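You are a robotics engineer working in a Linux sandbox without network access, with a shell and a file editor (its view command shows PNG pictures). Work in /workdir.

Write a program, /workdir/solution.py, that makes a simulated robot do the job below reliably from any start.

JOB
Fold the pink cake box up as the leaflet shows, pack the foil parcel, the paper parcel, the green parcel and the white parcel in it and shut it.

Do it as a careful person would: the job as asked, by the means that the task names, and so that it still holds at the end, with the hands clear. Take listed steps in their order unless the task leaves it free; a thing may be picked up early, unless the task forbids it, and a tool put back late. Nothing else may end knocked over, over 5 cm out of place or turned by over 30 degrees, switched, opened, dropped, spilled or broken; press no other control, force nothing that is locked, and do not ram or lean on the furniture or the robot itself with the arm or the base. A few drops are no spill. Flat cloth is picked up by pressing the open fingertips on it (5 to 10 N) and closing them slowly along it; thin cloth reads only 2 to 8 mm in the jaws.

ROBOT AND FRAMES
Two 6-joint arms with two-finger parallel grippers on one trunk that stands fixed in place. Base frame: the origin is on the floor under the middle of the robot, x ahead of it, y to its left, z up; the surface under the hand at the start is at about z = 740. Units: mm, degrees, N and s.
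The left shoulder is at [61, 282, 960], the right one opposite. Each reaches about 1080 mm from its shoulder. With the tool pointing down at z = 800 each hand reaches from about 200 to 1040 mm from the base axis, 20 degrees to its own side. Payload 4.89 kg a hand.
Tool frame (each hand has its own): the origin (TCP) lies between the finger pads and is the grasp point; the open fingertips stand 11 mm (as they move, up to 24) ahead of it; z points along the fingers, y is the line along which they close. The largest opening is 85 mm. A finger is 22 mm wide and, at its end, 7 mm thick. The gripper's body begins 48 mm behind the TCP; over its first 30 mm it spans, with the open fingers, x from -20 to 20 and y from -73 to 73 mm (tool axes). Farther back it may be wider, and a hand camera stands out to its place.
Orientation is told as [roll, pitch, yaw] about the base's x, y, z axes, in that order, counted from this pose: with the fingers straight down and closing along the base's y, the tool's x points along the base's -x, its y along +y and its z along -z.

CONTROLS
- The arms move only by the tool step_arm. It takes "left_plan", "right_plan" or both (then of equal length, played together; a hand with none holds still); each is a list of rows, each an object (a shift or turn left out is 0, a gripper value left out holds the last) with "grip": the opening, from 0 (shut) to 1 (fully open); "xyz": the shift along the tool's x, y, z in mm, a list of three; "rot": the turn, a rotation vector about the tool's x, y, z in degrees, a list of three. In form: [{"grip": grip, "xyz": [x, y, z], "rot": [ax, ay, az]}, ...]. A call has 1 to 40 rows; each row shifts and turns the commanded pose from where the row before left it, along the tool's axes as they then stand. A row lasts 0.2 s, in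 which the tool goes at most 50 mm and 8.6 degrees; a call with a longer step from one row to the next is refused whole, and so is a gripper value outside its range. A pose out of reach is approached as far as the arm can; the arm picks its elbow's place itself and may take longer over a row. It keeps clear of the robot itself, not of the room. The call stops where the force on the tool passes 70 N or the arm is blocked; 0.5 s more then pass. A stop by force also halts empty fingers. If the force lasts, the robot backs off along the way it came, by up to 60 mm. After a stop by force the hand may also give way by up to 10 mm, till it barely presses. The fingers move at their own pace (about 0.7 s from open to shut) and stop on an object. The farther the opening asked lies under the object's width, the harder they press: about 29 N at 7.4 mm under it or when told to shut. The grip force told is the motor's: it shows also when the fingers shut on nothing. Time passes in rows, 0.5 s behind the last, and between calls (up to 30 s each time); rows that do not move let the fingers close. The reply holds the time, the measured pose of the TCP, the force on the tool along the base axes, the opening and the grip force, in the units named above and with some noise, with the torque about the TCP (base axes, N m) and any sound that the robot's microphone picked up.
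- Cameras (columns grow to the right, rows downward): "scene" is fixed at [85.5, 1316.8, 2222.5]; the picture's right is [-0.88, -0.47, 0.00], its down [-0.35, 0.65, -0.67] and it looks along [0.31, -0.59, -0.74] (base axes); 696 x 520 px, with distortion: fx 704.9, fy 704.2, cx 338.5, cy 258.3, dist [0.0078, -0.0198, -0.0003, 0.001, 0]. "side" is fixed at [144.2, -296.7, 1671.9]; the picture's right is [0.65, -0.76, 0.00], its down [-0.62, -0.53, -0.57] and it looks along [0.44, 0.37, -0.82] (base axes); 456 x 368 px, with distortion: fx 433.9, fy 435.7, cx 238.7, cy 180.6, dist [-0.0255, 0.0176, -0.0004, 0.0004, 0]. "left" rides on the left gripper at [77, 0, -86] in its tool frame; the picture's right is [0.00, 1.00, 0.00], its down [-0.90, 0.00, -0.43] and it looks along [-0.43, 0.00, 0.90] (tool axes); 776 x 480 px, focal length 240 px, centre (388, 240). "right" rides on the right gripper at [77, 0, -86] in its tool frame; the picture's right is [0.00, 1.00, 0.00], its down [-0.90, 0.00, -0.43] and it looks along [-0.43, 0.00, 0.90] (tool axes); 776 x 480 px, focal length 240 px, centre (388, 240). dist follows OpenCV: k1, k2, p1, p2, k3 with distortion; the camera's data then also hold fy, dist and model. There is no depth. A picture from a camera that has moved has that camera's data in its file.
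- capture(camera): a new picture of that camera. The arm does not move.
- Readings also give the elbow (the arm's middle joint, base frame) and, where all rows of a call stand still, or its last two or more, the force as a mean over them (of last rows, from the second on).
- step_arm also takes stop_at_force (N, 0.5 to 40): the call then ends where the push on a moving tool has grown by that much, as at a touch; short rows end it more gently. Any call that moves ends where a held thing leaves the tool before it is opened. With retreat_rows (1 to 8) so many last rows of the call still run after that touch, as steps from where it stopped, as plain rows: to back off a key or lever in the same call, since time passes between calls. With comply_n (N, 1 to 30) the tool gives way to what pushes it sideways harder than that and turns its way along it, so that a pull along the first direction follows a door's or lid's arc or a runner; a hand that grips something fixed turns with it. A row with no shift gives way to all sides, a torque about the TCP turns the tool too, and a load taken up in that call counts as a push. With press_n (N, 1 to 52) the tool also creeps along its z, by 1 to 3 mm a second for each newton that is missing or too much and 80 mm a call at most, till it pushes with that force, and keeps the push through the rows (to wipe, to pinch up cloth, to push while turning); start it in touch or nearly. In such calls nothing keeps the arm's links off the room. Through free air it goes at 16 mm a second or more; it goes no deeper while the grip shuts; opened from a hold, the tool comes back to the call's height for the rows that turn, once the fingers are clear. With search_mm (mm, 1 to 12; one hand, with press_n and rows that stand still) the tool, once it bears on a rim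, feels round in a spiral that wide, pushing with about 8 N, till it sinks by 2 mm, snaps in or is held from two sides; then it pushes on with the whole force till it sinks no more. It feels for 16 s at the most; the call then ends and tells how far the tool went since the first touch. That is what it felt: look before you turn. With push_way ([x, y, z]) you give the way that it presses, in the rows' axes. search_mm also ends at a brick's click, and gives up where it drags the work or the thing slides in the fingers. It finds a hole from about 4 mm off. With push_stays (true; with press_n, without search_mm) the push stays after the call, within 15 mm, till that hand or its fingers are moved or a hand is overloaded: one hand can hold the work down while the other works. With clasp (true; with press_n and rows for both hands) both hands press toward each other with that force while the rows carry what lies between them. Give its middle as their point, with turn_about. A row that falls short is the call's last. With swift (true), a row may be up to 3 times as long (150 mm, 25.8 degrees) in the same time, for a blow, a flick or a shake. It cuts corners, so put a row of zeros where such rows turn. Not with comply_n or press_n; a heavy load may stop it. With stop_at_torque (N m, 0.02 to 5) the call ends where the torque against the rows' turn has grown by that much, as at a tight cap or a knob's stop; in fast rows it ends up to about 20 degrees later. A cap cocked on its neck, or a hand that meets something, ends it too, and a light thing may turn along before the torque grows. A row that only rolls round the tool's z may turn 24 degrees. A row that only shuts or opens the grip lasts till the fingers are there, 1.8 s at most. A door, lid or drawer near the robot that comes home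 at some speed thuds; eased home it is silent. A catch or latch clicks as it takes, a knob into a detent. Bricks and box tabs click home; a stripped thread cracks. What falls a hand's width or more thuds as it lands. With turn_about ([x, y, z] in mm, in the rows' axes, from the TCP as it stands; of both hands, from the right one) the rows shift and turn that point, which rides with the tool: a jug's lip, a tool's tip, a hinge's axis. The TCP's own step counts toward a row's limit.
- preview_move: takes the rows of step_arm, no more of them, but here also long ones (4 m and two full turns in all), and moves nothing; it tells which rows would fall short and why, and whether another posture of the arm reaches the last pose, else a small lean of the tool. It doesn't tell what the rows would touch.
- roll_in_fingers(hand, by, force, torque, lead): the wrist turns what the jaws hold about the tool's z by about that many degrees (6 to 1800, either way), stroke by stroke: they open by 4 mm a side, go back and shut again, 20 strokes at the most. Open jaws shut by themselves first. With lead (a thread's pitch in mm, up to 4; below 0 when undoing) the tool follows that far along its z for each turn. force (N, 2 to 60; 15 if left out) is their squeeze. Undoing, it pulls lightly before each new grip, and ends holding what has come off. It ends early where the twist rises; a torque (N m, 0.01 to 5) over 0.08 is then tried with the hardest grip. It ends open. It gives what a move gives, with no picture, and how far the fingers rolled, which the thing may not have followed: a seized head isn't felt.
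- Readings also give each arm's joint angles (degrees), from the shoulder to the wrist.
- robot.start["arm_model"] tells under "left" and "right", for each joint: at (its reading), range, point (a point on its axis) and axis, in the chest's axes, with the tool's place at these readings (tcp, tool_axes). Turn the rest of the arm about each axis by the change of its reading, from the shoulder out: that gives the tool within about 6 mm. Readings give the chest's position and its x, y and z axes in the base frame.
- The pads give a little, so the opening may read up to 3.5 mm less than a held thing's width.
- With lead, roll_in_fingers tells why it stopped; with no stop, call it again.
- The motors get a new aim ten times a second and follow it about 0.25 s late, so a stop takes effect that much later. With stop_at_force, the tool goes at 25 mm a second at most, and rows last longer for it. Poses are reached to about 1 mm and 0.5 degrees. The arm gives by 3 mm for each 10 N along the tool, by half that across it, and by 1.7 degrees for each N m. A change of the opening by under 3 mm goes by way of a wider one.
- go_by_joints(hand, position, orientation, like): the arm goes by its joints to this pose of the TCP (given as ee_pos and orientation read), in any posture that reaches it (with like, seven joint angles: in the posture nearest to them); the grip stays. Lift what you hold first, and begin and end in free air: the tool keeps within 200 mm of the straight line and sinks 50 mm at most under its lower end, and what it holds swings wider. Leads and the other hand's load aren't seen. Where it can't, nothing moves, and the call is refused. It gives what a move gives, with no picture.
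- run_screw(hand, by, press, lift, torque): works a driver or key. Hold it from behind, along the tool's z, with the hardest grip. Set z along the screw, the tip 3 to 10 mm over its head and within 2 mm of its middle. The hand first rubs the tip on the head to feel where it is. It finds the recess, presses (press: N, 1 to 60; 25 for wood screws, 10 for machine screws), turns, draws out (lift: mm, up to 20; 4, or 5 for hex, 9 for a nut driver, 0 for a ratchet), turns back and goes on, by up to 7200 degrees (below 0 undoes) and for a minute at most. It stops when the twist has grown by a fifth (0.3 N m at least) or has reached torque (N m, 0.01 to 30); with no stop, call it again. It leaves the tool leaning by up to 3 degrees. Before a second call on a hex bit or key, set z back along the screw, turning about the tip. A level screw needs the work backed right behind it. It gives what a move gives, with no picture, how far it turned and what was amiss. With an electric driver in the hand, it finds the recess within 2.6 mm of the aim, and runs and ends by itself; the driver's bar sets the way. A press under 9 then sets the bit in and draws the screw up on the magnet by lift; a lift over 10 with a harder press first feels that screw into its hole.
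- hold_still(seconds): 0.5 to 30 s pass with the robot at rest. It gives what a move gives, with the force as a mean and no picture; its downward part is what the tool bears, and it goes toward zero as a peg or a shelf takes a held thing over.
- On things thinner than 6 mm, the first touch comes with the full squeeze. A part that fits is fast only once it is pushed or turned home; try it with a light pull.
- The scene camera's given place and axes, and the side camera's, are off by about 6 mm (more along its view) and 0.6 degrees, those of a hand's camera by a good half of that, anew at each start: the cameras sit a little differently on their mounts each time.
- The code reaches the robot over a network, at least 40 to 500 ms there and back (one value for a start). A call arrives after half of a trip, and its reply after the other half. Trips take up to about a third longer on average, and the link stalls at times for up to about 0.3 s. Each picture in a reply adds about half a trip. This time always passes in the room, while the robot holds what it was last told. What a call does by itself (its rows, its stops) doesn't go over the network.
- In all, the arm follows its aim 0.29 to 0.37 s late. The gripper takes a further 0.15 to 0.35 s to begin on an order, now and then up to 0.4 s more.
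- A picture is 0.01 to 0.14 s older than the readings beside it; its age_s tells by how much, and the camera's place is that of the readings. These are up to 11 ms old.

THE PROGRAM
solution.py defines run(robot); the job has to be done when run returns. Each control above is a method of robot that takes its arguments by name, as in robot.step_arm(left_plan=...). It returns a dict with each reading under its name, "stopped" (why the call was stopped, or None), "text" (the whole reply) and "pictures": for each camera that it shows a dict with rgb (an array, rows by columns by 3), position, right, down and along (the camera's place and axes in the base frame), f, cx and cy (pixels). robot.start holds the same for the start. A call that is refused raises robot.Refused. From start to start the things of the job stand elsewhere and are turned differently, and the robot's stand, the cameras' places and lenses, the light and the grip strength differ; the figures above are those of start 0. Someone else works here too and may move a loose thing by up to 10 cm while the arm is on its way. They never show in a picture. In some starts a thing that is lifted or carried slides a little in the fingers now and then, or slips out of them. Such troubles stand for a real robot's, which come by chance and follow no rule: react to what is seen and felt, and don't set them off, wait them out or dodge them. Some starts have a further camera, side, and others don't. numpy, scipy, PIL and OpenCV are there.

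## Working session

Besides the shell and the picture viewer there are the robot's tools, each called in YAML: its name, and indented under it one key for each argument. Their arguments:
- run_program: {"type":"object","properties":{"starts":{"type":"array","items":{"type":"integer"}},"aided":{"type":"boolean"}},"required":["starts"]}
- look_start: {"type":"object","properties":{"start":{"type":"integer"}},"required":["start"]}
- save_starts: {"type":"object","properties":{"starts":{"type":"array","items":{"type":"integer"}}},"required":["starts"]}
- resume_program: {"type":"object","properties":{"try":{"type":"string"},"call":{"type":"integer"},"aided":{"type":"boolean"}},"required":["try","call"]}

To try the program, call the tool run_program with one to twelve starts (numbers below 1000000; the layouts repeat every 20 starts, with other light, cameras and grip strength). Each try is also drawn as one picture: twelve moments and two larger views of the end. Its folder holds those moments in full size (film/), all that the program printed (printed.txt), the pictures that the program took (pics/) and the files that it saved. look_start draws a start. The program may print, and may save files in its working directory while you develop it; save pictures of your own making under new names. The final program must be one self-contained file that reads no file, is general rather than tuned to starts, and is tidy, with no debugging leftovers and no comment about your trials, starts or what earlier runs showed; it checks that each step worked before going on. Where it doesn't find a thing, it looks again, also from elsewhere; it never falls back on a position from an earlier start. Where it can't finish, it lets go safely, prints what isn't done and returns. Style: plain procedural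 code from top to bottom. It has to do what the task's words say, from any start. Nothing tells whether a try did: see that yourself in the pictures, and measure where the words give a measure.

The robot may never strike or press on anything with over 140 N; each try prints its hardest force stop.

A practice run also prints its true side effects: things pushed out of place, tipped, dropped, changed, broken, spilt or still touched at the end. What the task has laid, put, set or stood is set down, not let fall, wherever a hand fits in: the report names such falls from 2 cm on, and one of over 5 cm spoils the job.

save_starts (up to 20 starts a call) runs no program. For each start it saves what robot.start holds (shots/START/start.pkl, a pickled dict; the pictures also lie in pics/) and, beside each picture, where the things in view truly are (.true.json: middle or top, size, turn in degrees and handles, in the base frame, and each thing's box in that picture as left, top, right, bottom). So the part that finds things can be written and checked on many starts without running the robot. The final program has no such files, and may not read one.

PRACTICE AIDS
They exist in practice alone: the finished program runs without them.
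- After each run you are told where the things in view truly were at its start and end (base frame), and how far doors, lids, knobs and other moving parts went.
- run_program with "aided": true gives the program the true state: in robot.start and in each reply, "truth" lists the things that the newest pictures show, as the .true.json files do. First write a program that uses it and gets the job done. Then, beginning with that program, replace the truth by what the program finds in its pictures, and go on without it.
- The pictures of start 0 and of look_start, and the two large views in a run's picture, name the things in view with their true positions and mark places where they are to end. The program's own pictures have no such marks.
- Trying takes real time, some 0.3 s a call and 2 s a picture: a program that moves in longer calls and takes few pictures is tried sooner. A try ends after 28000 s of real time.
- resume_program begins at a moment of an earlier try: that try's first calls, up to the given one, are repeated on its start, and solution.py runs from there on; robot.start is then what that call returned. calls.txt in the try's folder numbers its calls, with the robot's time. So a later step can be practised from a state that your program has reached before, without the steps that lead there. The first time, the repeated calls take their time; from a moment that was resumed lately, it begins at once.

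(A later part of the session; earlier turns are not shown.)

```bash
cd /workdir && cat src/f_fold.py
```

```text
# ---------------------------------------------------------------- leaflet step 2: front and back wall

def pry(hand, hinge, outward, length, axes, top=46):
    """Lifts a panel by the friction of a shut finger that presses on its edge."""
    def swing(first, last):
        def rim(angle):
            return length * (outward * cos(angle) + UP * sin(angle))
        start = tip_of(hand)
        press(hand, -outward, 14, [pose(start + rim(angle) - rim(first), axes) for angle in np.arange(last, first, -1.4)[::-1]])
        return tip_of(hand) - start

    outward = vec(*outward, 0)
    edge = vec(*hinge, 0) + outward * (length + 11)
    reach(hand, pose(edge + outward * 8 + UP * 8, axes, 0), 120)
    if not move(hand, [pose(edge + outward * 7 - UP * 4, axes)], speed=0.7, stop_at_force=2):
        raise Trouble('the table was not felt')
    if not move(hand, [pose(edge - outward * 10 + UP * (tip_of(hand)[2] - 0.4), axes)], speed=0.6, stop_at_force=4):
        return
    press(hand, -outward, 14)
    # The slant of the first stroke tells how far up the panel stood already.
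    chord = swing(0, 22)
    angle = max(22, np.degrees(np.arctan2(-chord @ outward, chord[2])) + 7)
    if angle < top - 5:
        chord += swing(angle, top)
    if -chord @ outward > 0.75 * length:
        raise Trouble('the finger lost the edge')


def overhang():
    """How far the spot from which the front wall is pried lies beyond the table's safe part."""
    x, y, _ = on_table(S.place, (-148, -55, 0))
    return np.polyval(S.front, y) + 5 - x


def slide_blank_in():
    """Drags the flat blank farther onto the table with the fingertips."""
    shifts = [vec(overhang() + 25, dy, 0) for dy in range(-60, 61, 10)]
    points = footprint()
    shift = min(shifts, key=lambda d: crowding(S.place + d, points) + abs(d[1]))
    hold_down('right', (60, 0), tool(90 - S.place[2]), 8, opening=85)
    press('right', -UP, 8, [(S.aim['right'][0] + shift, S.aim['right'][1], None)])
    S.place = S.place + shift


def lift_front_wall():
    def at_edge(angle):
        return pose((-77 - 57 * cos(angle), -55, 1 + 57 * sin(angle)), tool())

    hold_down('left', (45, -55), tool(90, 28, 22) if S.place[2] < 40 else tool(-90, 32, 0), 30)
    pry('right', (-66, -55), (-1, 0), 63, tool())
    move('right', [at_edge(angle) for angle in range(55, 111, 5)], speed=5, stop_at_force=40)
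    wait(5)
    move('right', [at_edge(angle) for angle in range(100, 69, -10)] + [pose((-110, -55, 75), tool())], speed=5, stop_at_force=40)
    position, axes, _ = clear = pose((-130, -55, 85), tool())
    move('right', [clear, (position + vec(20, -240, 20), axes, None)])
    S.folds['front wall'] = 65


def carry_by_front_wall(goal, crease):
    """Pinches the raised front wall and slides the box to a place; there it may bend the wall over to set its crease."""
    def bent(angle):
        return pose(vec(-66, -40, 1) + 29 * vec(-cos(angle), 0, sin(angle)), turn((0, 1, 0), angle - 90) @ axes)

    axes = tool(90 if S.place[2] < 40 else -90)
    lean = 45 * cos(S.folds['front wall'])
    reach('right', pose((-66 - lean, -40, 30), axes, 85), 110)
    grip('right', 0)
    if not 1 < opening_of('right') < 4:
        raise Trouble('the front wall is not between the fingers')
    S.place[:2] = on_table(S.place, (-lean, 0, 0))[:2]
    S.folds['front wall'] = 88
    move('right', [pose((-66, -40, 30), axes, place=place) for place in free_route(S.place, goal)], speed=20, spin=6)
    S.place = goal.copy()
    if crease:
        move('right', [bent(angle) for angle in (100, 110, 120, 130, 140, 149)], spin=5)
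        wait(20)
        move('right', [bent(angle) for angle in (135, 120, 105, 90)], spin=5)
        S.folds.update({'left front ear': -8, 'right front ear': -8})
    else:
        move('right', [bent(85)])
    grip('right', 42)


def lift_lid_wing():
    """Opens a gap under the right wing, by which a finger gets under the lid."""
    hold_down('left', (212, -15), tool(0, -10, 15), 30)
    pry('right', (212, -97.5), (0, -1), 57.5, tool(-90))
    move('right', [pose((212, -195, 40), tool(-90))], speed=10)
    S.folds['right wing'] = 23


def fold_back_wall():
    """A finger under the lid swings it up, and then bends the back wall over to set its crease."""
    def behind(angle, radius=52, v=-50, to_u=25, to_v=-15):
        clear = 10 * min(1, angle / 20) * vec(sin(angle), 0, -cos(angle)) + UP * max(0, 9.5 - angle)
        return pose(vec(66 + radius * cos(angle), v, radius * sin(angle)) + clear, tool(-90, to_u, to_v), 0)

    hold_down('left', (-35, 0), tool(0, -15, 20), 25)
    if S.folds['back wall'] < 45:
        reach('right', pose((212, -190, 40), tool(-90, 0, -38), 0), 120)
        move('right', [behind(0, 146, -180, 0, -38)], speed=10)
        if move('right', [behind(1, 146, -140, 0, -38)], speed=5, stop_at_force=8):
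            raise Trouble('the finger did not get under the wing')
        move('right', [behind(*step) for step in (
            (0, 146, -125, 0, -50), (3, 146, -110, 0, -50), (8, 146, -98, 0, -52), (18, 148, -96, 3, -53),
            (30, 150, -96, 10, -53), (45, 150, -96, 20, -52), (60, 150, -96, 30, -48), (75, 150, -96, 35, -45),
            (90, 145, -92, 35, -42), (92, 60, -60, 30, -20), (100,))], speed=6)
    else:
        reach('right', pose((135, -215, 60), tool(-90, 25, -40), 0), 150)
        move('right', [pose((125, -60, 30), tool(-90, 35, -20)), behind(80), behind(100)], speed=8)
    move('right', [behind(angle) for angle in (109, 118, 127, 136, 145, 152, 160, 166)], speed=8)
    wait(20)
    move('right', [behind(angle) for angle in range(153, 80, -9)] + [pose((125, -60, 40), tool(-90, 35, -20))], speed=12)
    move('right', [pose((135, -215, 60), tool(-90, 25, -40))])
    S.folds.update({'back wall': 85, 'lid': -31, 'left back ear': -32, 'right back ear': -32})


# ---------------------------------------------------------------- leaflet step 3: ears

def fold_ear(s, end):
    """A shut finger sweeps the ear of the back (end 1) or front wall (end -1) inward."""
    hand = HAND[s]
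    rising, inward, outward = vec(end * cos(82), 0, sin(82)), vec(-end * sin(82), 0, cos(82)), vec(0, s, 0)

    def against(angle, rise=0):
        face = outward * sin(angle) - inward * cos(angle)
        tip = vec(end * 66, s * 103.5, 1 + rise) + rising * 18 + (outward * cos(angle) + inward * sin(angle)) * 46
        axes = tool(-90 * s, end * np.interp(angle, [-40, 0, 40, 90, 150], [12, 8, 0, -18, -28]),
                    s * np.interp(angle, [0, 60, 120, 170], [38, 33, 15, 5]))
        return pose(tip + face * (1 + np.hypot(7 * face[0], 11 * face[1])), axes, 0)

    first = -40 if end > 0 else -20
    beside = shifted(against(first), (end * 18, s * 4, 2), 0)
    reach(hand, shifted(beside, (0, s * 80, 30), 0), 110)
    move(hand, [beside])
    move(hand, [against(angle) for angle in range(first, 71, 10)], speed=12)
    for rise in (0, 4, 8):
        if not move(hand, [against(angle, rise) for angle in range(80, 141, 10)], speed=5, stop_at_force=5):
            break
        move(hand, [against(55)])
    else:
        raise Trouble('the ear is caught')
    wait(15)
    move(hand, [against(angle) for angle in range(130, 39, -10)], speed=12)
    move(hand, [shifted(S.aim[hand], (0, s * 50, 70))])


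def fold_ears(s):
    hold_down(HAND[-s], (0, -s * 205), tool(90 * s, 0, -s * 20), 35, opening=85)
    for end, name in ((-1, f'{HAND[s]} front ear'), (1, f'{HAND[s]} back ear')):
        if S.folds[name] < EAR_IN:
            fold_ear(s, end)
            S.folds[name] = 84


# ---------------------------------------------------------------- leaflet steps 4 and 5: side walls

def hold_floor(s):
    """The far hand pins the floor for work on this side."""
    hold_down(HAND[-s], (-4, -s * 24), tool(0, 0, -s * 18), 28)


def raise_outer_wall(s):
    """Pries up the side's far end; a leaning finger then runs in under it like a ramp."""
    def under(v, z, lean):
        return pose((-8, s * v, z), tool(-90 * s, 0, s * lean))

    hand = HAND[s]
    hold_floor(s)
    if S.folds[f'{hand} outer wall'] < 15:
        pry(hand, (-8, s * 172), (0, s), 65.5, tool(-90 * s), top=53)
        wait(2)
        move(hand, [under(270, 45, 0)], speed=10)
    else:
        reach(hand, pose((-8, s * 270, 45), tool(-90 * s), 0), 150)
    move(hand, [under(262, 40, 38), under(255, 9.5, 38)], speed=10)
    if move(hand, [under(215, 10, 38)], speed=5, stop_at_force=8):
        raise Trouble('the finger did not get under the side wall')
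    move(hand, [under(*step) for step in (
        (200, 11, 47), (185, 12, 47), (170, 15, 47), (152, 25, 47), (135, 40, 40), (122, 48, 30), (117, 50, 25))], speed=6)
    wait(10)
    move(hand, [under(150, 35, 35), under(215, 40, 40), under(260, 90, 40)], speed=15)
    S.folds.update({f'{hand} outer wall': 55, f'{hand} inner wall': 22})


def roll_inner_wall(s):
    """Open jaws straddle the wall's ridge and close as they turn upright; the other hand presses the tabs home."""
    def astride(angle, out=0, up=0, slack=0):
        lean = (180 - angle) / 2
        opening = 100 * sin(lean) + 7 * cos(lean) - slack
        ridge = vec(0, s * (103.3 + out + slack / 2 * cos(lean)), 64 + up)
        tip = ridge + (50 * cos(lean) - 3.5 * sin(lean)) * vec(0, -s * sin(lean), -cos(lean))
        return pose(tip, tool(0, 0, s * lean), opening, tips(opening))

    def rolled(angle):
        return astride(angle, np.interp(angle, [100, 130, 170], [6, 4, 0]), np.interp(angle, [140, 180], [0, 6]), np.interp(angle, [100, 160], [5, 0]))

    hand, other, clicks = HAND[s], HAND[-s], S.clicks
    hold_floor(s)
    reach(hand, astride(90, 160, 50), 160)
    move(hand, [astride(90, 150, 25)])
    move(hand, [astride(90, *step) for step in ((95, 28), (55, 42), (28, 38), (10, 24), (3, 12), (7, 4, 3))], speed=8)
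    move(hand, [rolled(angle) for angle in (100, 110, 120, 130)], speed=3, spin=2.5)
    move(other, [backed(S.aim[other], 130)], speed=25)
    move(hand, [rolled(angle) for angle in (140, 150, 160, 170)], speed=3, spin=2.5)
    move(hand, [pose((0, s * 103.3, 26), tool(0, -38, 0), 11)], speed=5, spin=4)
    grip(hand, 5)
    axes = tool(45 * s, 8, -s * 25)
    move(other, [pose((36, s * 70, 125), axes, 0), pose((36, s * 101, 80), axes)], speed=20)
    move(other, [pose((36, s * 101, 55), axes)], speed=1, stop_at_force=3)
    for force in (34, 43, 52):
        if S.clicks < clicks + 2:
            press(other, -UP, force, [S.aim[other]] * 8)
    if S.clicks > clicks:
        S.locked.add(s)
    S.folds.update({f'{hand} {name}': 90 for name in ('outer wall', 'wall top', 'inner wall', 'front ear', 'back ear')})
    move(other, [pose((36, s * 70, 125), axes), pose((0, -s * 150, 200), axes)])


def pinch_side_wall(s, lean=-20, spot=(-15, 42)):
    reach(HAND[s], pose((spot[0], s * 103.3, spot[1]), tool(0, lean, 0), 42), 130)
    grip(HAND[s], 0)
    if not 4 < opening_of(HAND[s]) < 10:
        raise Trouble('the side wall is not between the fingers')


def carry_by_side_wall(s, goal):
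    pinch_side_wall(s)
    move(HAND[s], [pose((-15, s * 103.3, 42), tool(0, -20, 0), place=place) for place in free_route(S.place, goal)], speed=15, spin=4)
    S.place = goal.copy()


# ---------------------------------------------------------------- leaflet step 6: wings and tuck flap

def slope(angle):
    """The direction in the u-z plane that rises at this angle from +u."""
    return vec(cos(angle), 0, sin(angle))


def lid_slope():
    return S.folds['back wall'] + S.folds['lid']


def on_lid(angle, distance):
    """A point on the middle line of the lid, when that stands at this slope."""
    return vec(69.5, 0, 65) + slope(angle) * distance


def bend_by_fork(hand, forked, first, top):
    """Nearly shut jaws take a panel and turn it about its crease, far enough for it to stay folded."""
    reach(hand, backed(forked(first), 70, 68), 290)
    move(hand, [shifted(forked(first), opening=68)])
    grip(hand, 4)
    move(hand, [forked(angle) for angle in np.linspace(first, top, 20)], speed=10, spin=4)
    wait(15)
    move(hand, [forked(angle) for angle in np.linspace(top, 0.59 * top, 10)], speed=10, spin=5)
    grip(hand, 26)
    move(hand, [backed(S.aim[hand], 70)])


def fold_wing(s):
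    def forked(angle):
        wing = vec(0, s * cos(angle), 0) + slope(lid + 90) * sin(angle)
        return pose(on_lid(lid, 88) + vec(0, s * 97.5, 0) + wing * 32, pointing(-slope(lid) - wing, wing - slope(lid)))

    lid = max(58, lid_slope())
    pinch_side_wall(-s, -20 if s < 0 else -35)
    bend_by_fork(HAND[s], forked, S.folds[f'{HAND[s]} wing'], 154)
    S.folds[f'{HAND[s]} wing'] = 88


def fold_flap():
    def forked(angle):
        lid = np.interp(angle, [0, 115], [58, 30])
        return pose(on_lid(lid, 129.6) + slope(lid + angle) * 32, pointing(-slope(lid + angle), vec(0, 1, 0)))

    pinch_side_wall(-1, -35)
    bend_by_fork('left', forked, S.folds['flap'], 115)
    S.folds.update({'flap': 64, 'lid': -35})


# ---------------------------------------------------------------- leaflet step 7: the lid

def jaws_at(rear_tip, back, opening):
    """Jaws that open along u: the rear finger's inner edge at a point, the hand's back at a slope."""
    return pose(rear_tip + slope(back + 90) * opening / 2, pointing(-slope(back), vec(0, 1, 0)), opening, tips(opening))


def behind_lid(angle, distance):
    return on_lid(angle, distance) + slope(angle - 90) * 0.8 + vec(1, 0, 0)


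def over_crease(lid, flap, down_flap=38):
    """Jaws astride the flap's crease, the rear finger on the lid and the front one on the flap."""
    rear = behind_lid(lid, 85)
    span = behind_lid(lid, 129.6) + slope(lid + flap) * down_flap + slope(lid + flap - 90) * 0.8 - rear
    return jaws_at(rear, np.degrees(np.arctan2(span[2], span[0])) % 360 - 90, np.linalg.norm(span))


def swing_lid_over():
    """While one hand holds the box, a finger pushes the lid over till the wings have gone in."""
    def pushing(lid):
        back = np.interp(lid, [50, 90, 125, 148], [78, 70, 58, 60])
        rear = behind_lid(lid, np.interp(lid, [70, 125], [112, 85])) if lid > back else behind_lid(lid, 131) - slope(back) * 18
        return jaws_at(rear + slope(back - 90) * 8, back, 0)

    pinch_side_wall(-1, -50, (-28, 52))
    first = min(lid_slope(), 110)
    reach('left', shifted(pushing(first), (25, 0, 0), 0), 290)
    move('left', [pushing(lid) for lid in np.linspace(first, 120, 14)], speed=10)
    move('left', [pushing(lid) for lid in (124, 128, 132)], speed=5)
    move('left', [jaws_at(behind_lid(132, 85), 41, opening) for opening in range(5, 81, 5)], speed=8, spin=4)
    move('left', [over_crease(132, 62), over_crease(134, 72)], speed=4, spin=3)
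    back_off('right')
    move('right', [pose((-60, -230, 110), tool(0, -20, -20))])


def shut_lid():
    """Jaws astride the crease curl the flap in behind the front wall; the rear finger then presses the lid down."""
    if lid_slope() < 125:
        swing_lid_over()
    elif lid_slope() < 160:
        reach('left', backed(over_crease(lid_slope(), 55), 30, 80), 250)
    else:
        reach('left', jaws_at(vec(-2, 0, 110), 85, 78), 250)
    if lid_slope() < 160:
        for lid, flap, down_flap in ((142, 80, 38), (148, 90, 38), (152, 104, 34), (158, 108, 30), (164, 102, 30)):
            move('left', [over_crease(lid, flap, down_flap)] * 3, speed=3, spin=2)
        for height, back, opening in ((84, 108, 54), (78, 98, 60), (73, 90, 68), (70, 85, 78)):
            move('left', [jaws_at(vec(-11, 0, height), back, opening)] * 3, speed=2, spin=2)
    move('left', [shifted(S.aim['left'], (0, 0, 55 - tip_of('left')[2]))], speed=1, stop_at_force=15)
    wait(20)
    move('left', [shifted(S.aim['left'], (0, 0, 25))], speed=3)
    S.folds.update({'back wall': 90, 'lid': 90, 'flap': 90})
```

```bash
cd /workdir && cat src/g_pack.py src/h_run.py; cat dev/hook.py
```

```text
# ---------------------------------------------------------------- parcels

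LYING, ON_EDGE = vec(90, 35, 21), vec(90, 21, 35)
SEATS = {'foil': 35, 'paper': -35, 'green': 10, 'white': -17}


def outline_contrast(view, place, size):
    """How well a block at this place stands out from what is round it, from 0 to 1."""
    corners = np.array([(u, v, z) for u in (-0.5, 0.5) for v in (-0.5, 0.5) for z in (0, 1)]) * size + UP * 3
    pixels = to_pixels(view, on_table(place, corners))
    hull = pixels[cv2.convexHull(pixels.astype(np.float32), returnPoints=False)[:, 0]]
    sides = np.roll(hull, -1, axis=0) - hull
    lengths = np.linalg.norm(sides, axis=1)
    points = (hull + sides * np.linspace(0.1, 0.9, 12)[:, None, None]).reshape(-1, 2)
    normals = np.tile(sides[:, ::-1] * (1, -1) / lengths[:, None], (12, 1))
    steps = [sample(plane, points + normals) - sample(plane, points - normals) for plane in view.shade]
    return np.average(np.tanh(np.abs(steps).max(axis=0) / 0.3) * (1 - sample(view.hidden, points, 1)), weights=np.tile(lengths, 12))


def wrapping(view, place, size):
    """Which parcel this is, by its top beside the label; None if it is none. Foil has parts darker than the label."""
    def colours(along, across):
        patch = np.array([(u, v * size[1], size[2] + 3) for u in along for v in np.linspace(-across, across, 11)])
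        return np.array([sample(plane, to_pixels(view, on_table(place, patch))) for plane in view.shade])

    ends, label = colours([*range(-39, -29), *range(30, 40)], 0.27), colours(range(-20, 21), 0.17)
    red, green, blue = np.median(ends, axis=1)
    if green - max(red, blue) > 0.15:
        return 'green'
    if green - blue > 0.3 and red - green > 0.15:
        return 'paper'
    if abs(red - green) < 0.16 and abs(green - blue) < 0.2:
        return 'foil' if np.percentile(ends[1], 10) < np.percentile(label[1], 85) - 0.08 else 'white'


def find_parcels(view, middle, span):
    """The parcels that show within a span of a point: name -> place and size."""
    def side_pair(edges, blur, apart, axis):
        edges = cv2.dilate(cv2.blur(edges, blur), np.ones((3, 3)))
        return np.roll(edges, int(apart / 4), axis) * np.roll(edges, -int(apart / 4), axis)

    ticks = np.arange(-span - 50, span + 50, 2.0)
    grid = np.stack(np.meshgrid(ticks, ticks, LYING[2] + 3, indexing='ij'), axis=-1)[:, :, 0]
    peaks = []
    for angle in range(0, 180, 6):
        points = on_table((*middle[:2], angle), grid)
        pixels = to_pixels(view, points).astype(np.float32)
        shown = cv2.remap(view.hidden, pixels, None, cv2.INTER_NEAREST, borderValue=1) == 0
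        top = np.array([cv2.remap(plane, pixels, None, cv2.INTER_LINEAR) for plane in view.shade])
        ends, flanks = (np.tanh(np.abs(change).max(axis=0) / 0.12) * shown for change in np.gradient(top, axis=(1, 2)))
        for size in (LYING, ON_EDGE):
            fit = (side_pair(flanks, (1, 40), size[1], 1) * side_pair(ends, (int(size[1] * 0.4), 1), size[0], 0)) ** 0.25
            best = (fit > 0.5) & (fit == cv2.dilate(fit, np.ones((11, 11)))) & (np.linalg.norm(grid[..., :2], axis=2) < span)
            peaks += [(fit[i, j] - 0.1 * (size is ON_EDGE), vec(*points[i, j, :2], angle), size) for i, j in np.argwhere(best)]

    found, tried = {}, []
    for _, place, size in sorted(peaks, key=lambda peak: -peak[0]):
        if len(tried) < 12 and all(np.linalg.norm((place - other)[:2]) > 22 for other in tried):
            tried.append(place)
            fit = minimize(lambda at: -outline_contrast(view, at, size), place, method='Nelder-Mead',
                           options={'initial_simplex': place + 3 * np.r_[[np.zeros(3)], np.eye(3)], 'xatol': 0.2, 'fatol': 1})
            name = wrapping(view, fit.x, size)
            if name and -fit.fun > (found[name].contrast if name in found else 0.6):
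                found[name] = SimpleNamespace(place=fit.x, size=size, contrast=-fit.fun)
    return found


def look_into_box():
    """Notes the box's place and, in the box frame, those of the parcels in it."""
    look(['lid'])
    x, y, _ = on_table(S.place, (-10, 0, 0))
    parcels = find_parcels(view_from('right', x, y, 310, S.place[2]), S.place, 110)
    S.packed = {name: in_frame(S.place, (*parcel.place[:2], 0))[:2] for name, parcel in parcels.items()}
    S.packed = {name: spot for name, spot in S.packed.items() if abs(spot[0]) < 55 and abs(spot[1]) < 90}


def over_parcel(parcel, height, opening=None):
    return vec(*parcel.place[:2], TABLE + height + 22), tool(wrap(parcel.place[2] - 30, 180) + 30), opening


def hover_over(name):
    """Finds a parcel and holds the open hand over it, till a close picture shows it lying there."""
    beside = on_table(S.place, (0, -120, 0))
    for x, y, yaw in ((530, -150, 0), (560, -260, 90), (*beside[:2], 90), (400, -200, 0), (640, -120, 0)):
        view = view_from('right', x, y, 400, yaw)
        parcel = find_parcels(view, to_plane(view, vec(388, 165)[None], TABLE)[0], 270).get(name)
        for _ in range(3):
            if parcel:
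                reach('right', over_parcel(parcel, 110, 85), 200)
                earlier, parcel = parcel, find_parcels(snap('right'), parcel.place, 120).get(name)
                if parcel and np.linalg.norm((parcel.place - earlier.place)[:2]) < 15:
                    return parcel
    raise Trouble(f'the {name} parcel was not found')


def set_down(lowest, width):
    move('right', [lowest], speed=1.5, stop_at_force=3, carrying=True)
    grip('right', width + 5)
    move('right', [lifted(S.aim['right'], 140)], speed=20)


def pack(name):
    """Parcels go in near the middle, where the jaws have room, and over the low front part of the side wall."""
    def in_box(u, v, height):
        return pose((u, v, height), tool(), ahead=22)

    parcel = hover_over(name)
    width = parcel.size[1]
    move('right', [over_parcel(parcel, 45, width + 16)], speed=20)
    if move('right', [over_parcel(parcel, 8)], speed=5, stop_at_force=4) and measured('right')[0][2] > TABLE + 36:
        raise Trouble('the fingers came down on something')
    grip('right', width - 5)
    if abs(opening_of('right') - width) > 3:
        grip('right', width + 16)
        raise Trouble('the parcel is not between the fingers')
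    try:
        move('right', [over_parcel(parcel, 45)], speed=10, carrying=True)
        way = [over_parcel(parcel, 95), in_box(-12, -170, 95), in_box(-5, SEATS[name], 93), in_box(4, SEATS[name], 18)]
        move('right', way, speed=30, carrying=True)
    except Trouble:
        if abs(opening_of('right') - width) < 3:
            reach('right', over_parcel(parcel, 30), 110, speed=25)
            set_down(over_parcel(parcel, 0), width)
        raise
    set_down(in_box(4, SEATS[name], 0), width)


def spread_pair():
    """Opening fingers push the first two parcels out to the side walls."""
    middle = (S.packed['foil'] + S.packed['paper']) / 2
    reach('right', pose((*middle, 35), tool(), 0), 140, speed=25)
    if move('right', [pose((*middle, 6), tool())], speed=5, stop_at_force=4):
        raise Trouble('the fingers came down on something')
    move('right', [pose((middle[0], middle[1] * (1 - opening / 85), 6), tool(), opening, tips(opening)) for opening in range(5, 86, 5)])
    move('right', [pose((middle[0], 0, 12), tool(), 76, 14), lifted(shifted(S.aim['right']), 140)], speed=20)


def nudge_green():
    """A shut finger pushes the third parcel up to the first, to make room for the last."""
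    u, v = S.packed['green']
    reach('right', pose((u, v - 35, 35), tool(), 0), 140, speed=25)
    if move('right', [pose((u, v - 35, 6), tool())], speed=5, stop_at_force=4):
        raise Trouble('the fingers came down on something')
    move('right', [pose((u, 8, 6), tool())], speed=3, stop_at_force=8)
    move('right', [pose((u, 4, 10), tool()), pose((u, 4, 140), tool())], speed=20)


# ---------------------------------------------------------------- the job

def insist(what, is_done, act, check):
    """Acts, clears the hands and checks by a look, till the thing is seen to be done."""
    for _ in range(4):
        if is_done():
            return
        try:
            act()
        except Trouble as trouble:
            print(f'While trying to {what}: {trouble}')
        let_go()
        try:
            check()
        except Trouble as trouble:
            raise GiveUp(f'{what}: {trouble}')
    if not is_done():
        raise GiveUp(what)


def fold(what, least, act, *also_moved):
    """A folding step: it is done when the creases named stand at their least angles."""
    insist(what, lambda: all(S.folds[name] >= angle for name, angle in least.items()), act, lambda: look([*least, *also_moved]))


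def bring_to(wish, carry, *hand_spots):
    goal = free_place(vec(*wish), footprint(*hand_spots))
    insist('move the box to where the hands can work on it', lambda: np.linalg.norm((S.place - goal) * (1, 1, 2)) < 16, lambda: carry(goal), look)


def fold_end_walls():
    insist('slide the blank away from the table edge', lambda: overhang() < 0, slide_blank_in, look)
    fold('lift the front wall', {'front wall': 45}, lift_front_wall)
    goal = free_place(vec(480, 240, -20), footprint((212, -205)))
    fold('fold the front wall', {'front wall': 79}, lambda: carry_by_front_wall(goal, True))
    bring_to(goal, lambda goal: carry_by_front_wall(goal, False), (212, -205))
    fold('lift the right wing', {'right wing': 14}, lift_lid_wing)
    fold('fold the back wall', {'back wall': 78}, fold_back_wall, 'lid')


def fold_sides():
    bring_to((510, 280, 0), lambda goal: carry_by_front_wall(goal, False), (-8, -270), (-8, 280), (110, -220), (110, 230))
    for s, side in HAND.items():
        fold(f'fold in the {side} ears', {f'{side} front ear': EAR_IN, f'{side} back ear': EAR_IN}, lambda: fold_ears(s))
    for s, side in HAND.items():
        fold(f'raise the {side} wall', {f'{side} outer wall': 40}, lambda: raise_outer_wall(s))
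    lock_side(-1)
    bring_to((520, 200, 0), lambda goal: carry_by_side_wall(-1, goal), (0, -150), (0, 260))
    lock_side(1)


def lock_side(s):
    insist(f'lock the {HAND[s]} wall', lambda: s in S.locked, lambda: roll_inner_wall(s), lambda: look([f'{HAND[s]} outer wall']))


def fold_lid_parts():
    bring_to((465, 162, 10), lambda goal: carry_by_side_wall(1, goal))
    for s in (-1, 1):
        fold(f'fold the {HAND[s]} wing', {f'{HAND[s]} wing': 78}, lambda: fold_wing(s), 'lid')
    fold('fold the tuck flap', {'flap': 50}, fold_flap, 'lid')


def pack_parcels():
    for name in SEATS:
        insist(f'pack the {name} parcel', lambda: name in S.packed, lambda: pack(name), look_into_box)
        if name == 'paper':
            insist('make room in the box', lambda: S.packed['foil'][1] - S.packed['paper'][1] > 135, spread_pair, look_into_box)
        if name == 'green':
            insist('make room in the box', lambda: S.packed['green'][1] > 27, nudge_green, look_into_box)


def run(robot):
    S.robot, S.reply, S.pressed = robot, robot.start, set()
    S.clicks, S.locked, S.packed = 0, set(), {}
    S.aim = {hand: measured(hand) for hand in HAND.values()}
    S.mount = {hand: np.zeros(6) for hand in HAND.values()}
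    S.place, S.folds = np.zeros(3), dict.fromkeys(PANELS, 0.0)
    try:
        survey()
        fold_end_walls()
        fold_sides()
        fold_lid_parts()
        pack_parcels()
        fold('shut the lid', {'lid': 85}, shut_lid)
        print('The box is folded, packed and shut.')
    except (GiveUp, Trouble) as reason:
        print(f'Not done, nor what follows it: {reason}')
        let_go()
        with contextlib.suppress(Trouble):
            travel({})


# ======================= development hooks (not part of the final program)
import json, pickle, base64, zlib, time, traceback
np.set_printoptions(precision=1, suppress=True, linewidth=200)
LOG = open('log.txt', 'w')
def log(*a): print(*a, file=LOG, flush=True)
D = SimpleNamespace(n=FROM, T={}, shown={}, k=0, pics=[], t0=time.time(), skipping=RESUME is not None, tag='')
NAMES = {'tuck flap': 'flap', 'left lid wing': 'left wing', 'right lid wing': 'right wing'}
def short(n): return ''.join(w[0] for w in n.split()).upper() if n not in ('lid', 'flap') else n.upper()
def note(r):
    if 'truth' in r:
        D.now = {NAMES.get(n, n): t for t in r['truth'] for n in [t['name'].replace('pink cake box ', '')]}
        D.T.update(D.now)
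PIV = {'front wall': (-66, 0), 'back wall': (66, 0), 'left outer wall': (0, 105.8), 'right outer wall': (0, -105.8)}
def true_place(T):
    P = [(PIV[n], T[n]['pivot'][:2]) for n in PIV if n in T and 'pivot' in T[n]]
    if len(P) < 2:
        b = T.get('pink cake box'); return b and vec(*b['centre'][:2], wrap(b['yaw'] + 90))
    A, B = (np.array([complex(*p[i]) for p in P]) for i in (0, 1))
    z = np.sum((B - B.mean()) * np.conj(A - A.mean())); z /= abs(z); c = B.mean() - z * A.mean()
    return vec(c.real, c.imag, np.degrees(np.angle(z)))
def changes():
    out = []
    for n, t in sorted(D.T.items()):
        if 'now' in t and abs(t['now'] - D.shown.get(n, 0)) >= 3: D.shown[n] = t['now']; out.append(f"{short(n)}={t['now']:.0f}")
        if 'parcel' in n and np.linalg.norm(vec(*t['centre']) - D.shown.get(n, vec(*t['centre']))) > 4 or 'parcel' in n and n not in D.shown:
            D.shown[n] = vec(*t['centre']); out.append(f"{n[0]}{in_frame(S.place, t['centre']).round().astype(int)}{wrap(t['yaw'] - S.place[2], 180):.0f}")
    b = D.T.get('pink cake box')
    if b:
        p = vec(*b['centre'], wrap(b['yaw'] + 90))
        if np.abs(p - D.shown.get('box', 0)).max() >= 2: D.shown['box'] = p; out.append(f"box{p.round().astype(int)}")
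    return ' '.join(out)
class Spy:
    def __init__(s, robot): s.r = robot; s.Refused = robot.Refused; s.start = robot.start
    def step_arm(s, **kw):
        r = s.r.step_arm(**kw); D.n += 1; note(r); S.reply = r; h = 'left' if 'left_plan' in kw else 'right'; both = 'left_plan' in kw and 'right_plan' in kw
        extra = [l for l in r["text"].split("\n") if not l.startswith(("time", "left_", "right_", "chest", "stops so far")) and "joints allow" not in l]
        extra = ['TOUCH' if 'as much as was asked' in e else 'SLIP' if 'held thing left' in e else e[:170] for e in extra]
        c = changes(); tip = tip_of(h); w = opening_of(h)
        if c or extra or tip[2] < 200 and not both:
            log(D.n, f"{h[0]}{tip.round().astype(int)} F{(vec(*r[h + '_wrist_force']) @ turn(UP, S.place[2])).round().astype(int)}" + (f" w{w}" if 1 < w < 84 else ''), *extra, c)
        return r
    def hold_still(s, **kw):
        r = s.r.hold_still(**kw); D.n += 1; note(r); return r
    def capture(s, **kw):
        r = s.r.capture(**kw); D.n += 1; note(r); D.pics.append((D.n, kw['camera'], getattr(D, 'now', {}))); return r
def watched(name):
    inner = globals()[name]
    def outer(*a):
        if D.skipping: return
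        first = len(D.pics); before = (S.place.copy(), dict(S.folds)); t = time.process_time()
        try:
            return inner(*a)
        finally:
            T = {k: v for _, _, now in D.pics[first:] for k, v in now.items()}; tp = true_place(T)
            txt = ''
            if tp is not None:
                txt = f"err{S.place - tp} " + ' '.join(f"{short(n)}={S.folds[n]:.0f}/{T[n]['now']:.0f}" for n in S.folds if n in T and 'now' in T[n] and (abs(S.folds[n] - T[n]['now']) > 4 or (a and n in a[0])))
            log(D.n, f"== {name} {S.place} {txt} share{getattr(D, 'share', 0):.2f} cpu{time.process_time() - t:.1f}", changes())
            with open('looks.pkl', 'ab') as f: pickle.dump(dict(name=name, args=a, pics=[p[:2] for p in D.pics[first:]], T=T, place=tp, before=before, mount=S.mount, after=(S.place.copy(), dict(S.folds))), f)
            if USE_TRUTH and tp is not None and name == 'look':
                S.place = tp; S.folds.update({n: D.T[n]['now'] for n in S.folds if n in D.T and 'now' in D.T[n] and (n in T or a and n in a[0])})
    globals()[name] = outer
watched('survey'); watched('look')
_fit = fit_outline
def fit_outline(*a, **k):
    r = _fit(*a, **k); D.share = r[3]; return r
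_find = find_parcels
def find_parcels(view, middle, span):
    P = _find(view, middle, span); T = D.pics[-1][2]
    log(D.n, '   parcels', *[f"{k}:" + (f"{p.place[:2] - T[k + ' parcel']['centre'][:2]}{wrap(p.place[2] - T[k + ' parcel']['yaw'], 180):.0f}" if k + ' parcel' in T else f"at{p.place}") + f" c{p.contrast:.2f}" + ' EDGE' * int(p.size[1] < 30) for k, p in P.items()])
    with open('looks.pkl', 'ab') as f: pickle.dump(dict(name='parcels', args=(middle, span), pics=[D.pics[-1][:2]], T=T, mount=S.mount), f)
    return P
_insist = insist
def insist(what, is_done, act, check):
    D.k += 1
    if D.skipping and D.k < RESUME[0]: return
    D.skipping = False
    if STOP is not None and D.k >= STOP: raise SystemExit
    state = {k: v for k, v in vars(S).items() if k not in ('robot', 'views')}; state['reply'] = {k: v for k, v in S.reply.items() if k not in ('pictures', 'truth', 'arm_model')}
    with open('states.pkl', 'ab') as f: pickle.dump((D.k, D.n, what, state, D.T), f)
    off = [f"{np.linalg.norm(measured(h)[0] - S.aim[h][0]):.0f}mm{np.degrees(Rotation.from_matrix(measured(h)[1].T @ S.aim[h][1]).magnitude()):.1f}" for h in ('left', 'right')]
    log(f"#{D.k} call {D.n} t{time.time() - D.t0:.0f} s{S.reply['time']:.0f} {what}", *off)
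    def acting(): log('  act'); act()
    _insist(what, is_done, acting, check)
_print = print
def print(*a, **k):
    _print(*a, **k)
    if 'file' not in k: _print('PRINT', *a, file=LOG, flush=True)
_run = run
def run(robot):
    global measured, survey
    spy = Spy(robot); note(robot.start); log('BEGIN', time.strftime('%H:%M:%S'))
    if RESUME:
        state, D.T = pickle.loads(zlib.decompress(base64.b64decode(RESUME[1]))); spy.start = state['reply']
        def survey(): vars(S).update(state)
    try: _run(spy)
    except SystemExit: log('STOPPED')
    except Exception: log(traceback.format_exc()); raise
    log(f"end t{time.time() - D.t0:.0f}", ' '.join(f"{short(n)}={t['now']:.0f}" for n, t in sorted(D.T.items()) if 'now' in t))
```

```bash
cd /workdir && ls dev runs | head -120; cat dev/kin.py; cat dev/mock2.py; cat dev/gapat.py
```

```text
dev:
bound.pkl
calib.py
e1.py
e2.py
e3.py
e4.py
e5.py
e6.py
e7.py
ed.py
gapat.py
hook.py
kin.py
layouts.py
lib0.py
lib1.py
lib2.py
mock.py
mock2.py
off.py
pf.py
pk.py
sheet.py
src_040
st.py
topdown.py
ur.py
world.py
x.py
x_038.py

runs:
002_start3
003_start3
004_start3
005_start3
006_start3
007_start3
008_start0
009_start0
010_start0
011_start3
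012_start0
013_start0
014_start0
015_start14
016_start14
017_start14
018_start14
018_start18
019_start18
020_start18
021_start18
022_start18
023_start18
024_start18
025_start18
026_start18
027_start18
028_start18
029_start18
030_start18
031_start18
032_start18
033_start18
034_start18
035_start18
036_start18
037_start18
038_start18
039_start12
039_start13
039_start15
039_start17
039_start3
039_start8
040_start18
040_start5
041_start0
041_start10
041_start12
041_start13
041_start17
041_start18
041_start5
041_start8
042_start3
042_start6
import numpy as np, pickle
from scipy.spatial.transform import Rotation as Rot
_M = pickle.load(open('/workdir/shots/0/start.pkl','rb'))['arm_model']
IDX=[0,1,3,4,5,6]
def _rv(a,t):
    K=np.array([[0,-a[2],a[1]],[a[2],0,-a[0]],[-a[1],a[0],0]]); return np.eye(3)+np.sin(t)*K+(1-np.cos(t))*K@K
def fk(h,q):
    m=_M[h]; R=np.eye(3); t=np.array([0,0,960.]); pts=[]; ax=[]
    for i,qi in zip(IDX,q):
        p=np.array(m['point'][i]); a=np.array(m['axis'][i]); a=a/np.linalg.norm(a)
        pts.append(R@p+t); ax.append(R@a)
        Ri=_rv(a,np.radians(qi-m['at'][i])); t=t+R@(p-Ri@p); R=R@Ri
    return R@np.array(m['tcp'])+t, R@np.array(m['tool_axes']).T, np.array(pts), np.array(ax)
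def ik(h,p,R,q):
    q=np.array(q,float)
    for it in range(60):
        pc,Rc,pts,ax=fk(h,q)
        e=np.r_[p-pc,300*Rot.from_matrix(R@Rc.T).as_rotvec()]
        if np.linalg.norm(e)<0.02: break
        J=np.vstack([np.cross(ax,pc-pts).T,300*ax.T])
        d=np.degrees(J.T@np.linalg.solve(J@J.T+25*np.eye(6),e)); q+=d*min(1,15/np.abs(d).max())
    rg=np.array(_M[h]['range'])[IDX]
    return q, np.linalg.norm(e), np.minimum(q-rg[:,0],rg[:,1]-q)
def q0(h): return np.array(_M[h]['at'])[IDX]
def capsules(h,q,width=0):
    p,R,P,A=fk(h,q); z=R[:,2]; x=R[:,0]; y=R[:,1]; C={}
    sh=P[0]; off=P[1]-P[0]; off[2]=0
    C['base']=(sh-[0,0,160],sh+[0,0,20],70); C['shoulder']=(sh,P[1],62)
    eo=P[2]+A[2]*((P[1]-P[2])@A[2])
    C['upper']=(P[1],eo,56); C['elbow']=(eo,P[2],60)
    wo=P[3]+A[3]*((P[2]-P[3])@A[3])
    C['fore']=(P[2],wo,42); C['w1']=(wo,P[4],44)
    w2=P[5]-z*100
    C['w2']=(P[4]-(w2-P[4])*0.15,w2,42); C['w3']=(w2-z*15,P[5],42)
    C['body']=(P[5],p-z*80,39)
    k=20+width*0.42
    C['knuckle']=(p-z*50-y*k,p-z*50+y*k,20)
    for s in(-1,1): C['f%d'%s]=(p-z*40+y*s*(width/2+6),p+z*(14-width*.15)+y*s*(width/2+2),9)
    c=p+x*77-z*86; C['cam']=(c-z*12+x*6-y*5,c-z*12+x*6+y*5,22)
    return C
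def segd(a,b,c,d):
    t=np.linspace(0,1,17)[:,None]; P=a+(b-a)*t; e=d-c
    s=np.clip((P-c)@e/max(e@e,1e-9),0,1)[:,None]
    return np.linalg.norm(P-c-s*e,axis=1).min()
def gap(CA,CB):
    return min((segd(a[0],a[1],b[0],b[1])-a[2]-b[2],n,m) for n,a in CA.items() for m,b in CB.items())
def selfgap(C):
    return gap({k:C[k] for k in('w1','w2','w3','body','cam','knuckle')},{k:C[k] for k in('base','shoulder','upper')})
def low(C): return min((min(c[0][2],c[1][2])-c[2]-740,n) for n,c in C.items() if n not in('f-1','f1','base'))
"""kinematic dry run of the final program, with made-up perception"""
import sys,os,glob; sys.path.insert(0,'/workdir/dev')
import numpy as np, mock, world, kin
for f in sorted(glob.glob('/workdir/src/*.py')): exec(compile(open(f).read(),f,'exec'))
np.set_printoptions(precision=0,suppress=True,linewidth=200)
LAY={0:(616,230,-9),1:(466,247,55),2:(435,213,-25),3:(491,273,7),4:(575,193,-23),5:(451,199,-1),6:(550,264,16),7:(567,245,99),8:(494,174,2),9:(479,164,-30),10:(551,243,125),11:(482,299,-13),12:(512,260,-31),13:(422,107,-34),14:(470,261,-18),15:(450,220,-21),16:(555,188,102),17:(409,170,-16),18:(545,197,90),19:(557,260,-26)}
class M(mock.Mock):
    def step_arm(s,**kw):
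        import io,contextlib
        b=io.StringIO()
        with contextlib.redirect_stdout(b): r=super().step_arm(**kw)
        fr=[f for f in __import__('inspect').stack() if '/src/' in f.filename and 'b_move' not in f.filename][0]
        if b.getvalue(): print('  ',WHAT[0],'|',fr.function,fr.lineno,b.getvalue().split(' ',2)[2].strip())
        if kw.get('stop_at_force',9)<4.5 and fr.function not in('pack','spread_pair','nudge_green'): r.update(stopped='x',text='as much as was asked')
        if fr.function=='roll_inner_wall' and 'press_n' in kw: r['text']='heard: click, click'
        for h in('left','right'):
            if h+'_plan' in kw and kw[h+'_plan'][-1].get('grip') is not None:
                w={'carry_by_front_wall':2,'pinch_side_wall':6.8,'pack':35}.get(fr.function,0); s.r[h+'_width']=r[h+'_width']=max(w,r[h+'_width']) if r[h+'_width']<w else r[h+'_width']
        return r
WHAT=['']
def snap(hand): return None
def survey():
    wide_views(0); x,y,_=on_table(LAY[N],(70,0,0)); view_from('left',x-110,y,470,0); view_from('left',min(x,560),y+110,450,-90); travel({})
    S.place=vec(*LAY[N]); S.front=(0,{17:274,12:326,3:326}.get(N,230))
    m=np.zeros(CELLS.shape[:2],np.uint8); P=lambda p:np.round((np.asarray(p)[:,::-1]-[-400,160])/4).astype(np.int32)
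    cv2.fillPoly(m,[P(world.tray(N)[2])],1); l=np.reshape(mock.LEAF[N],(2,2)); e=unit(l[1]-l[0]); n=vec(e[1],-e[0])*200
    cv2.fillPoly(m,[P([l[0],l[1],l[1]+n,l[0]+n])],1); m=cv2.dilate(m,np.ones((7,7),np.uint8)); S.room=4*cv2.distanceTransform(1-m,cv2.DIST_L2,5)
def measure_box(views,place,creases): return S.place,S.folds,1
def to_plane(*a): return np.zeros((1,3))
def find_parcels(view,middle,span):
    T=world.truth(N)
    if span==110:
        P={k:SimpleNamespace(place=np.r_[on_table(S.place,(4,v,0))[:2],0]) for k,v in IN.items()}; return P
    return {k:SimpleNamespace(place=vec(*T[k+' parcel']['centre'][:2],T[k+' parcel']['yaw']),size=LYING) for k in SEATS}
_insist=insist
def insist(what,is_done,act,check):
    WHAT[0]=what
    def acting():
        act()
        if what.startswith('pack'): k=what.split()[2]; IN[k]=SEATS[k]
        if act is spread_pair: IN.update(foil=74,paper=-74)
        if act is nudge_green: IN.update(green=37)
    _insist(what,is_done,acting,check)
_fr=free_route
def free_route(a,b):
    r=_fr(a,b); P=footprint(); print('   route',a,'->',b,'mid',r[12],'crowd',np.array([crowding(p,P) for p in r[::4]])); return r
for N in map(int,sys.argv[1:]):
    print('layout',N); IN={}; run(M(N))
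import sys,glob; sys.path.insert(0,'/workdir/dev')
import kin
for f in sorted(glob.glob('/workdir/src/*.py')): exec(compile(open(f).read(),f,'exec'))
np.set_printoptions(precision=0,suppress=True,linewidth=170)
def solve(h,P,n=12):
    q=kin.q0(h); p,R,_,_=kin.fk(h,q)
    for s in split((p,R,None),[P],60,15): q,e,m=kin.ik(h,s[0],s[1],q)
    return q,e,m
def gap(L,R,wl=0,wr=0):
    ql,el,_=solve('left',L); qr,er,_=solve('right',R)
    return kin.gap(kin.capsules('left',ql,wl),kin.capsules('right',qr,wr)),round(el),round(er)
```

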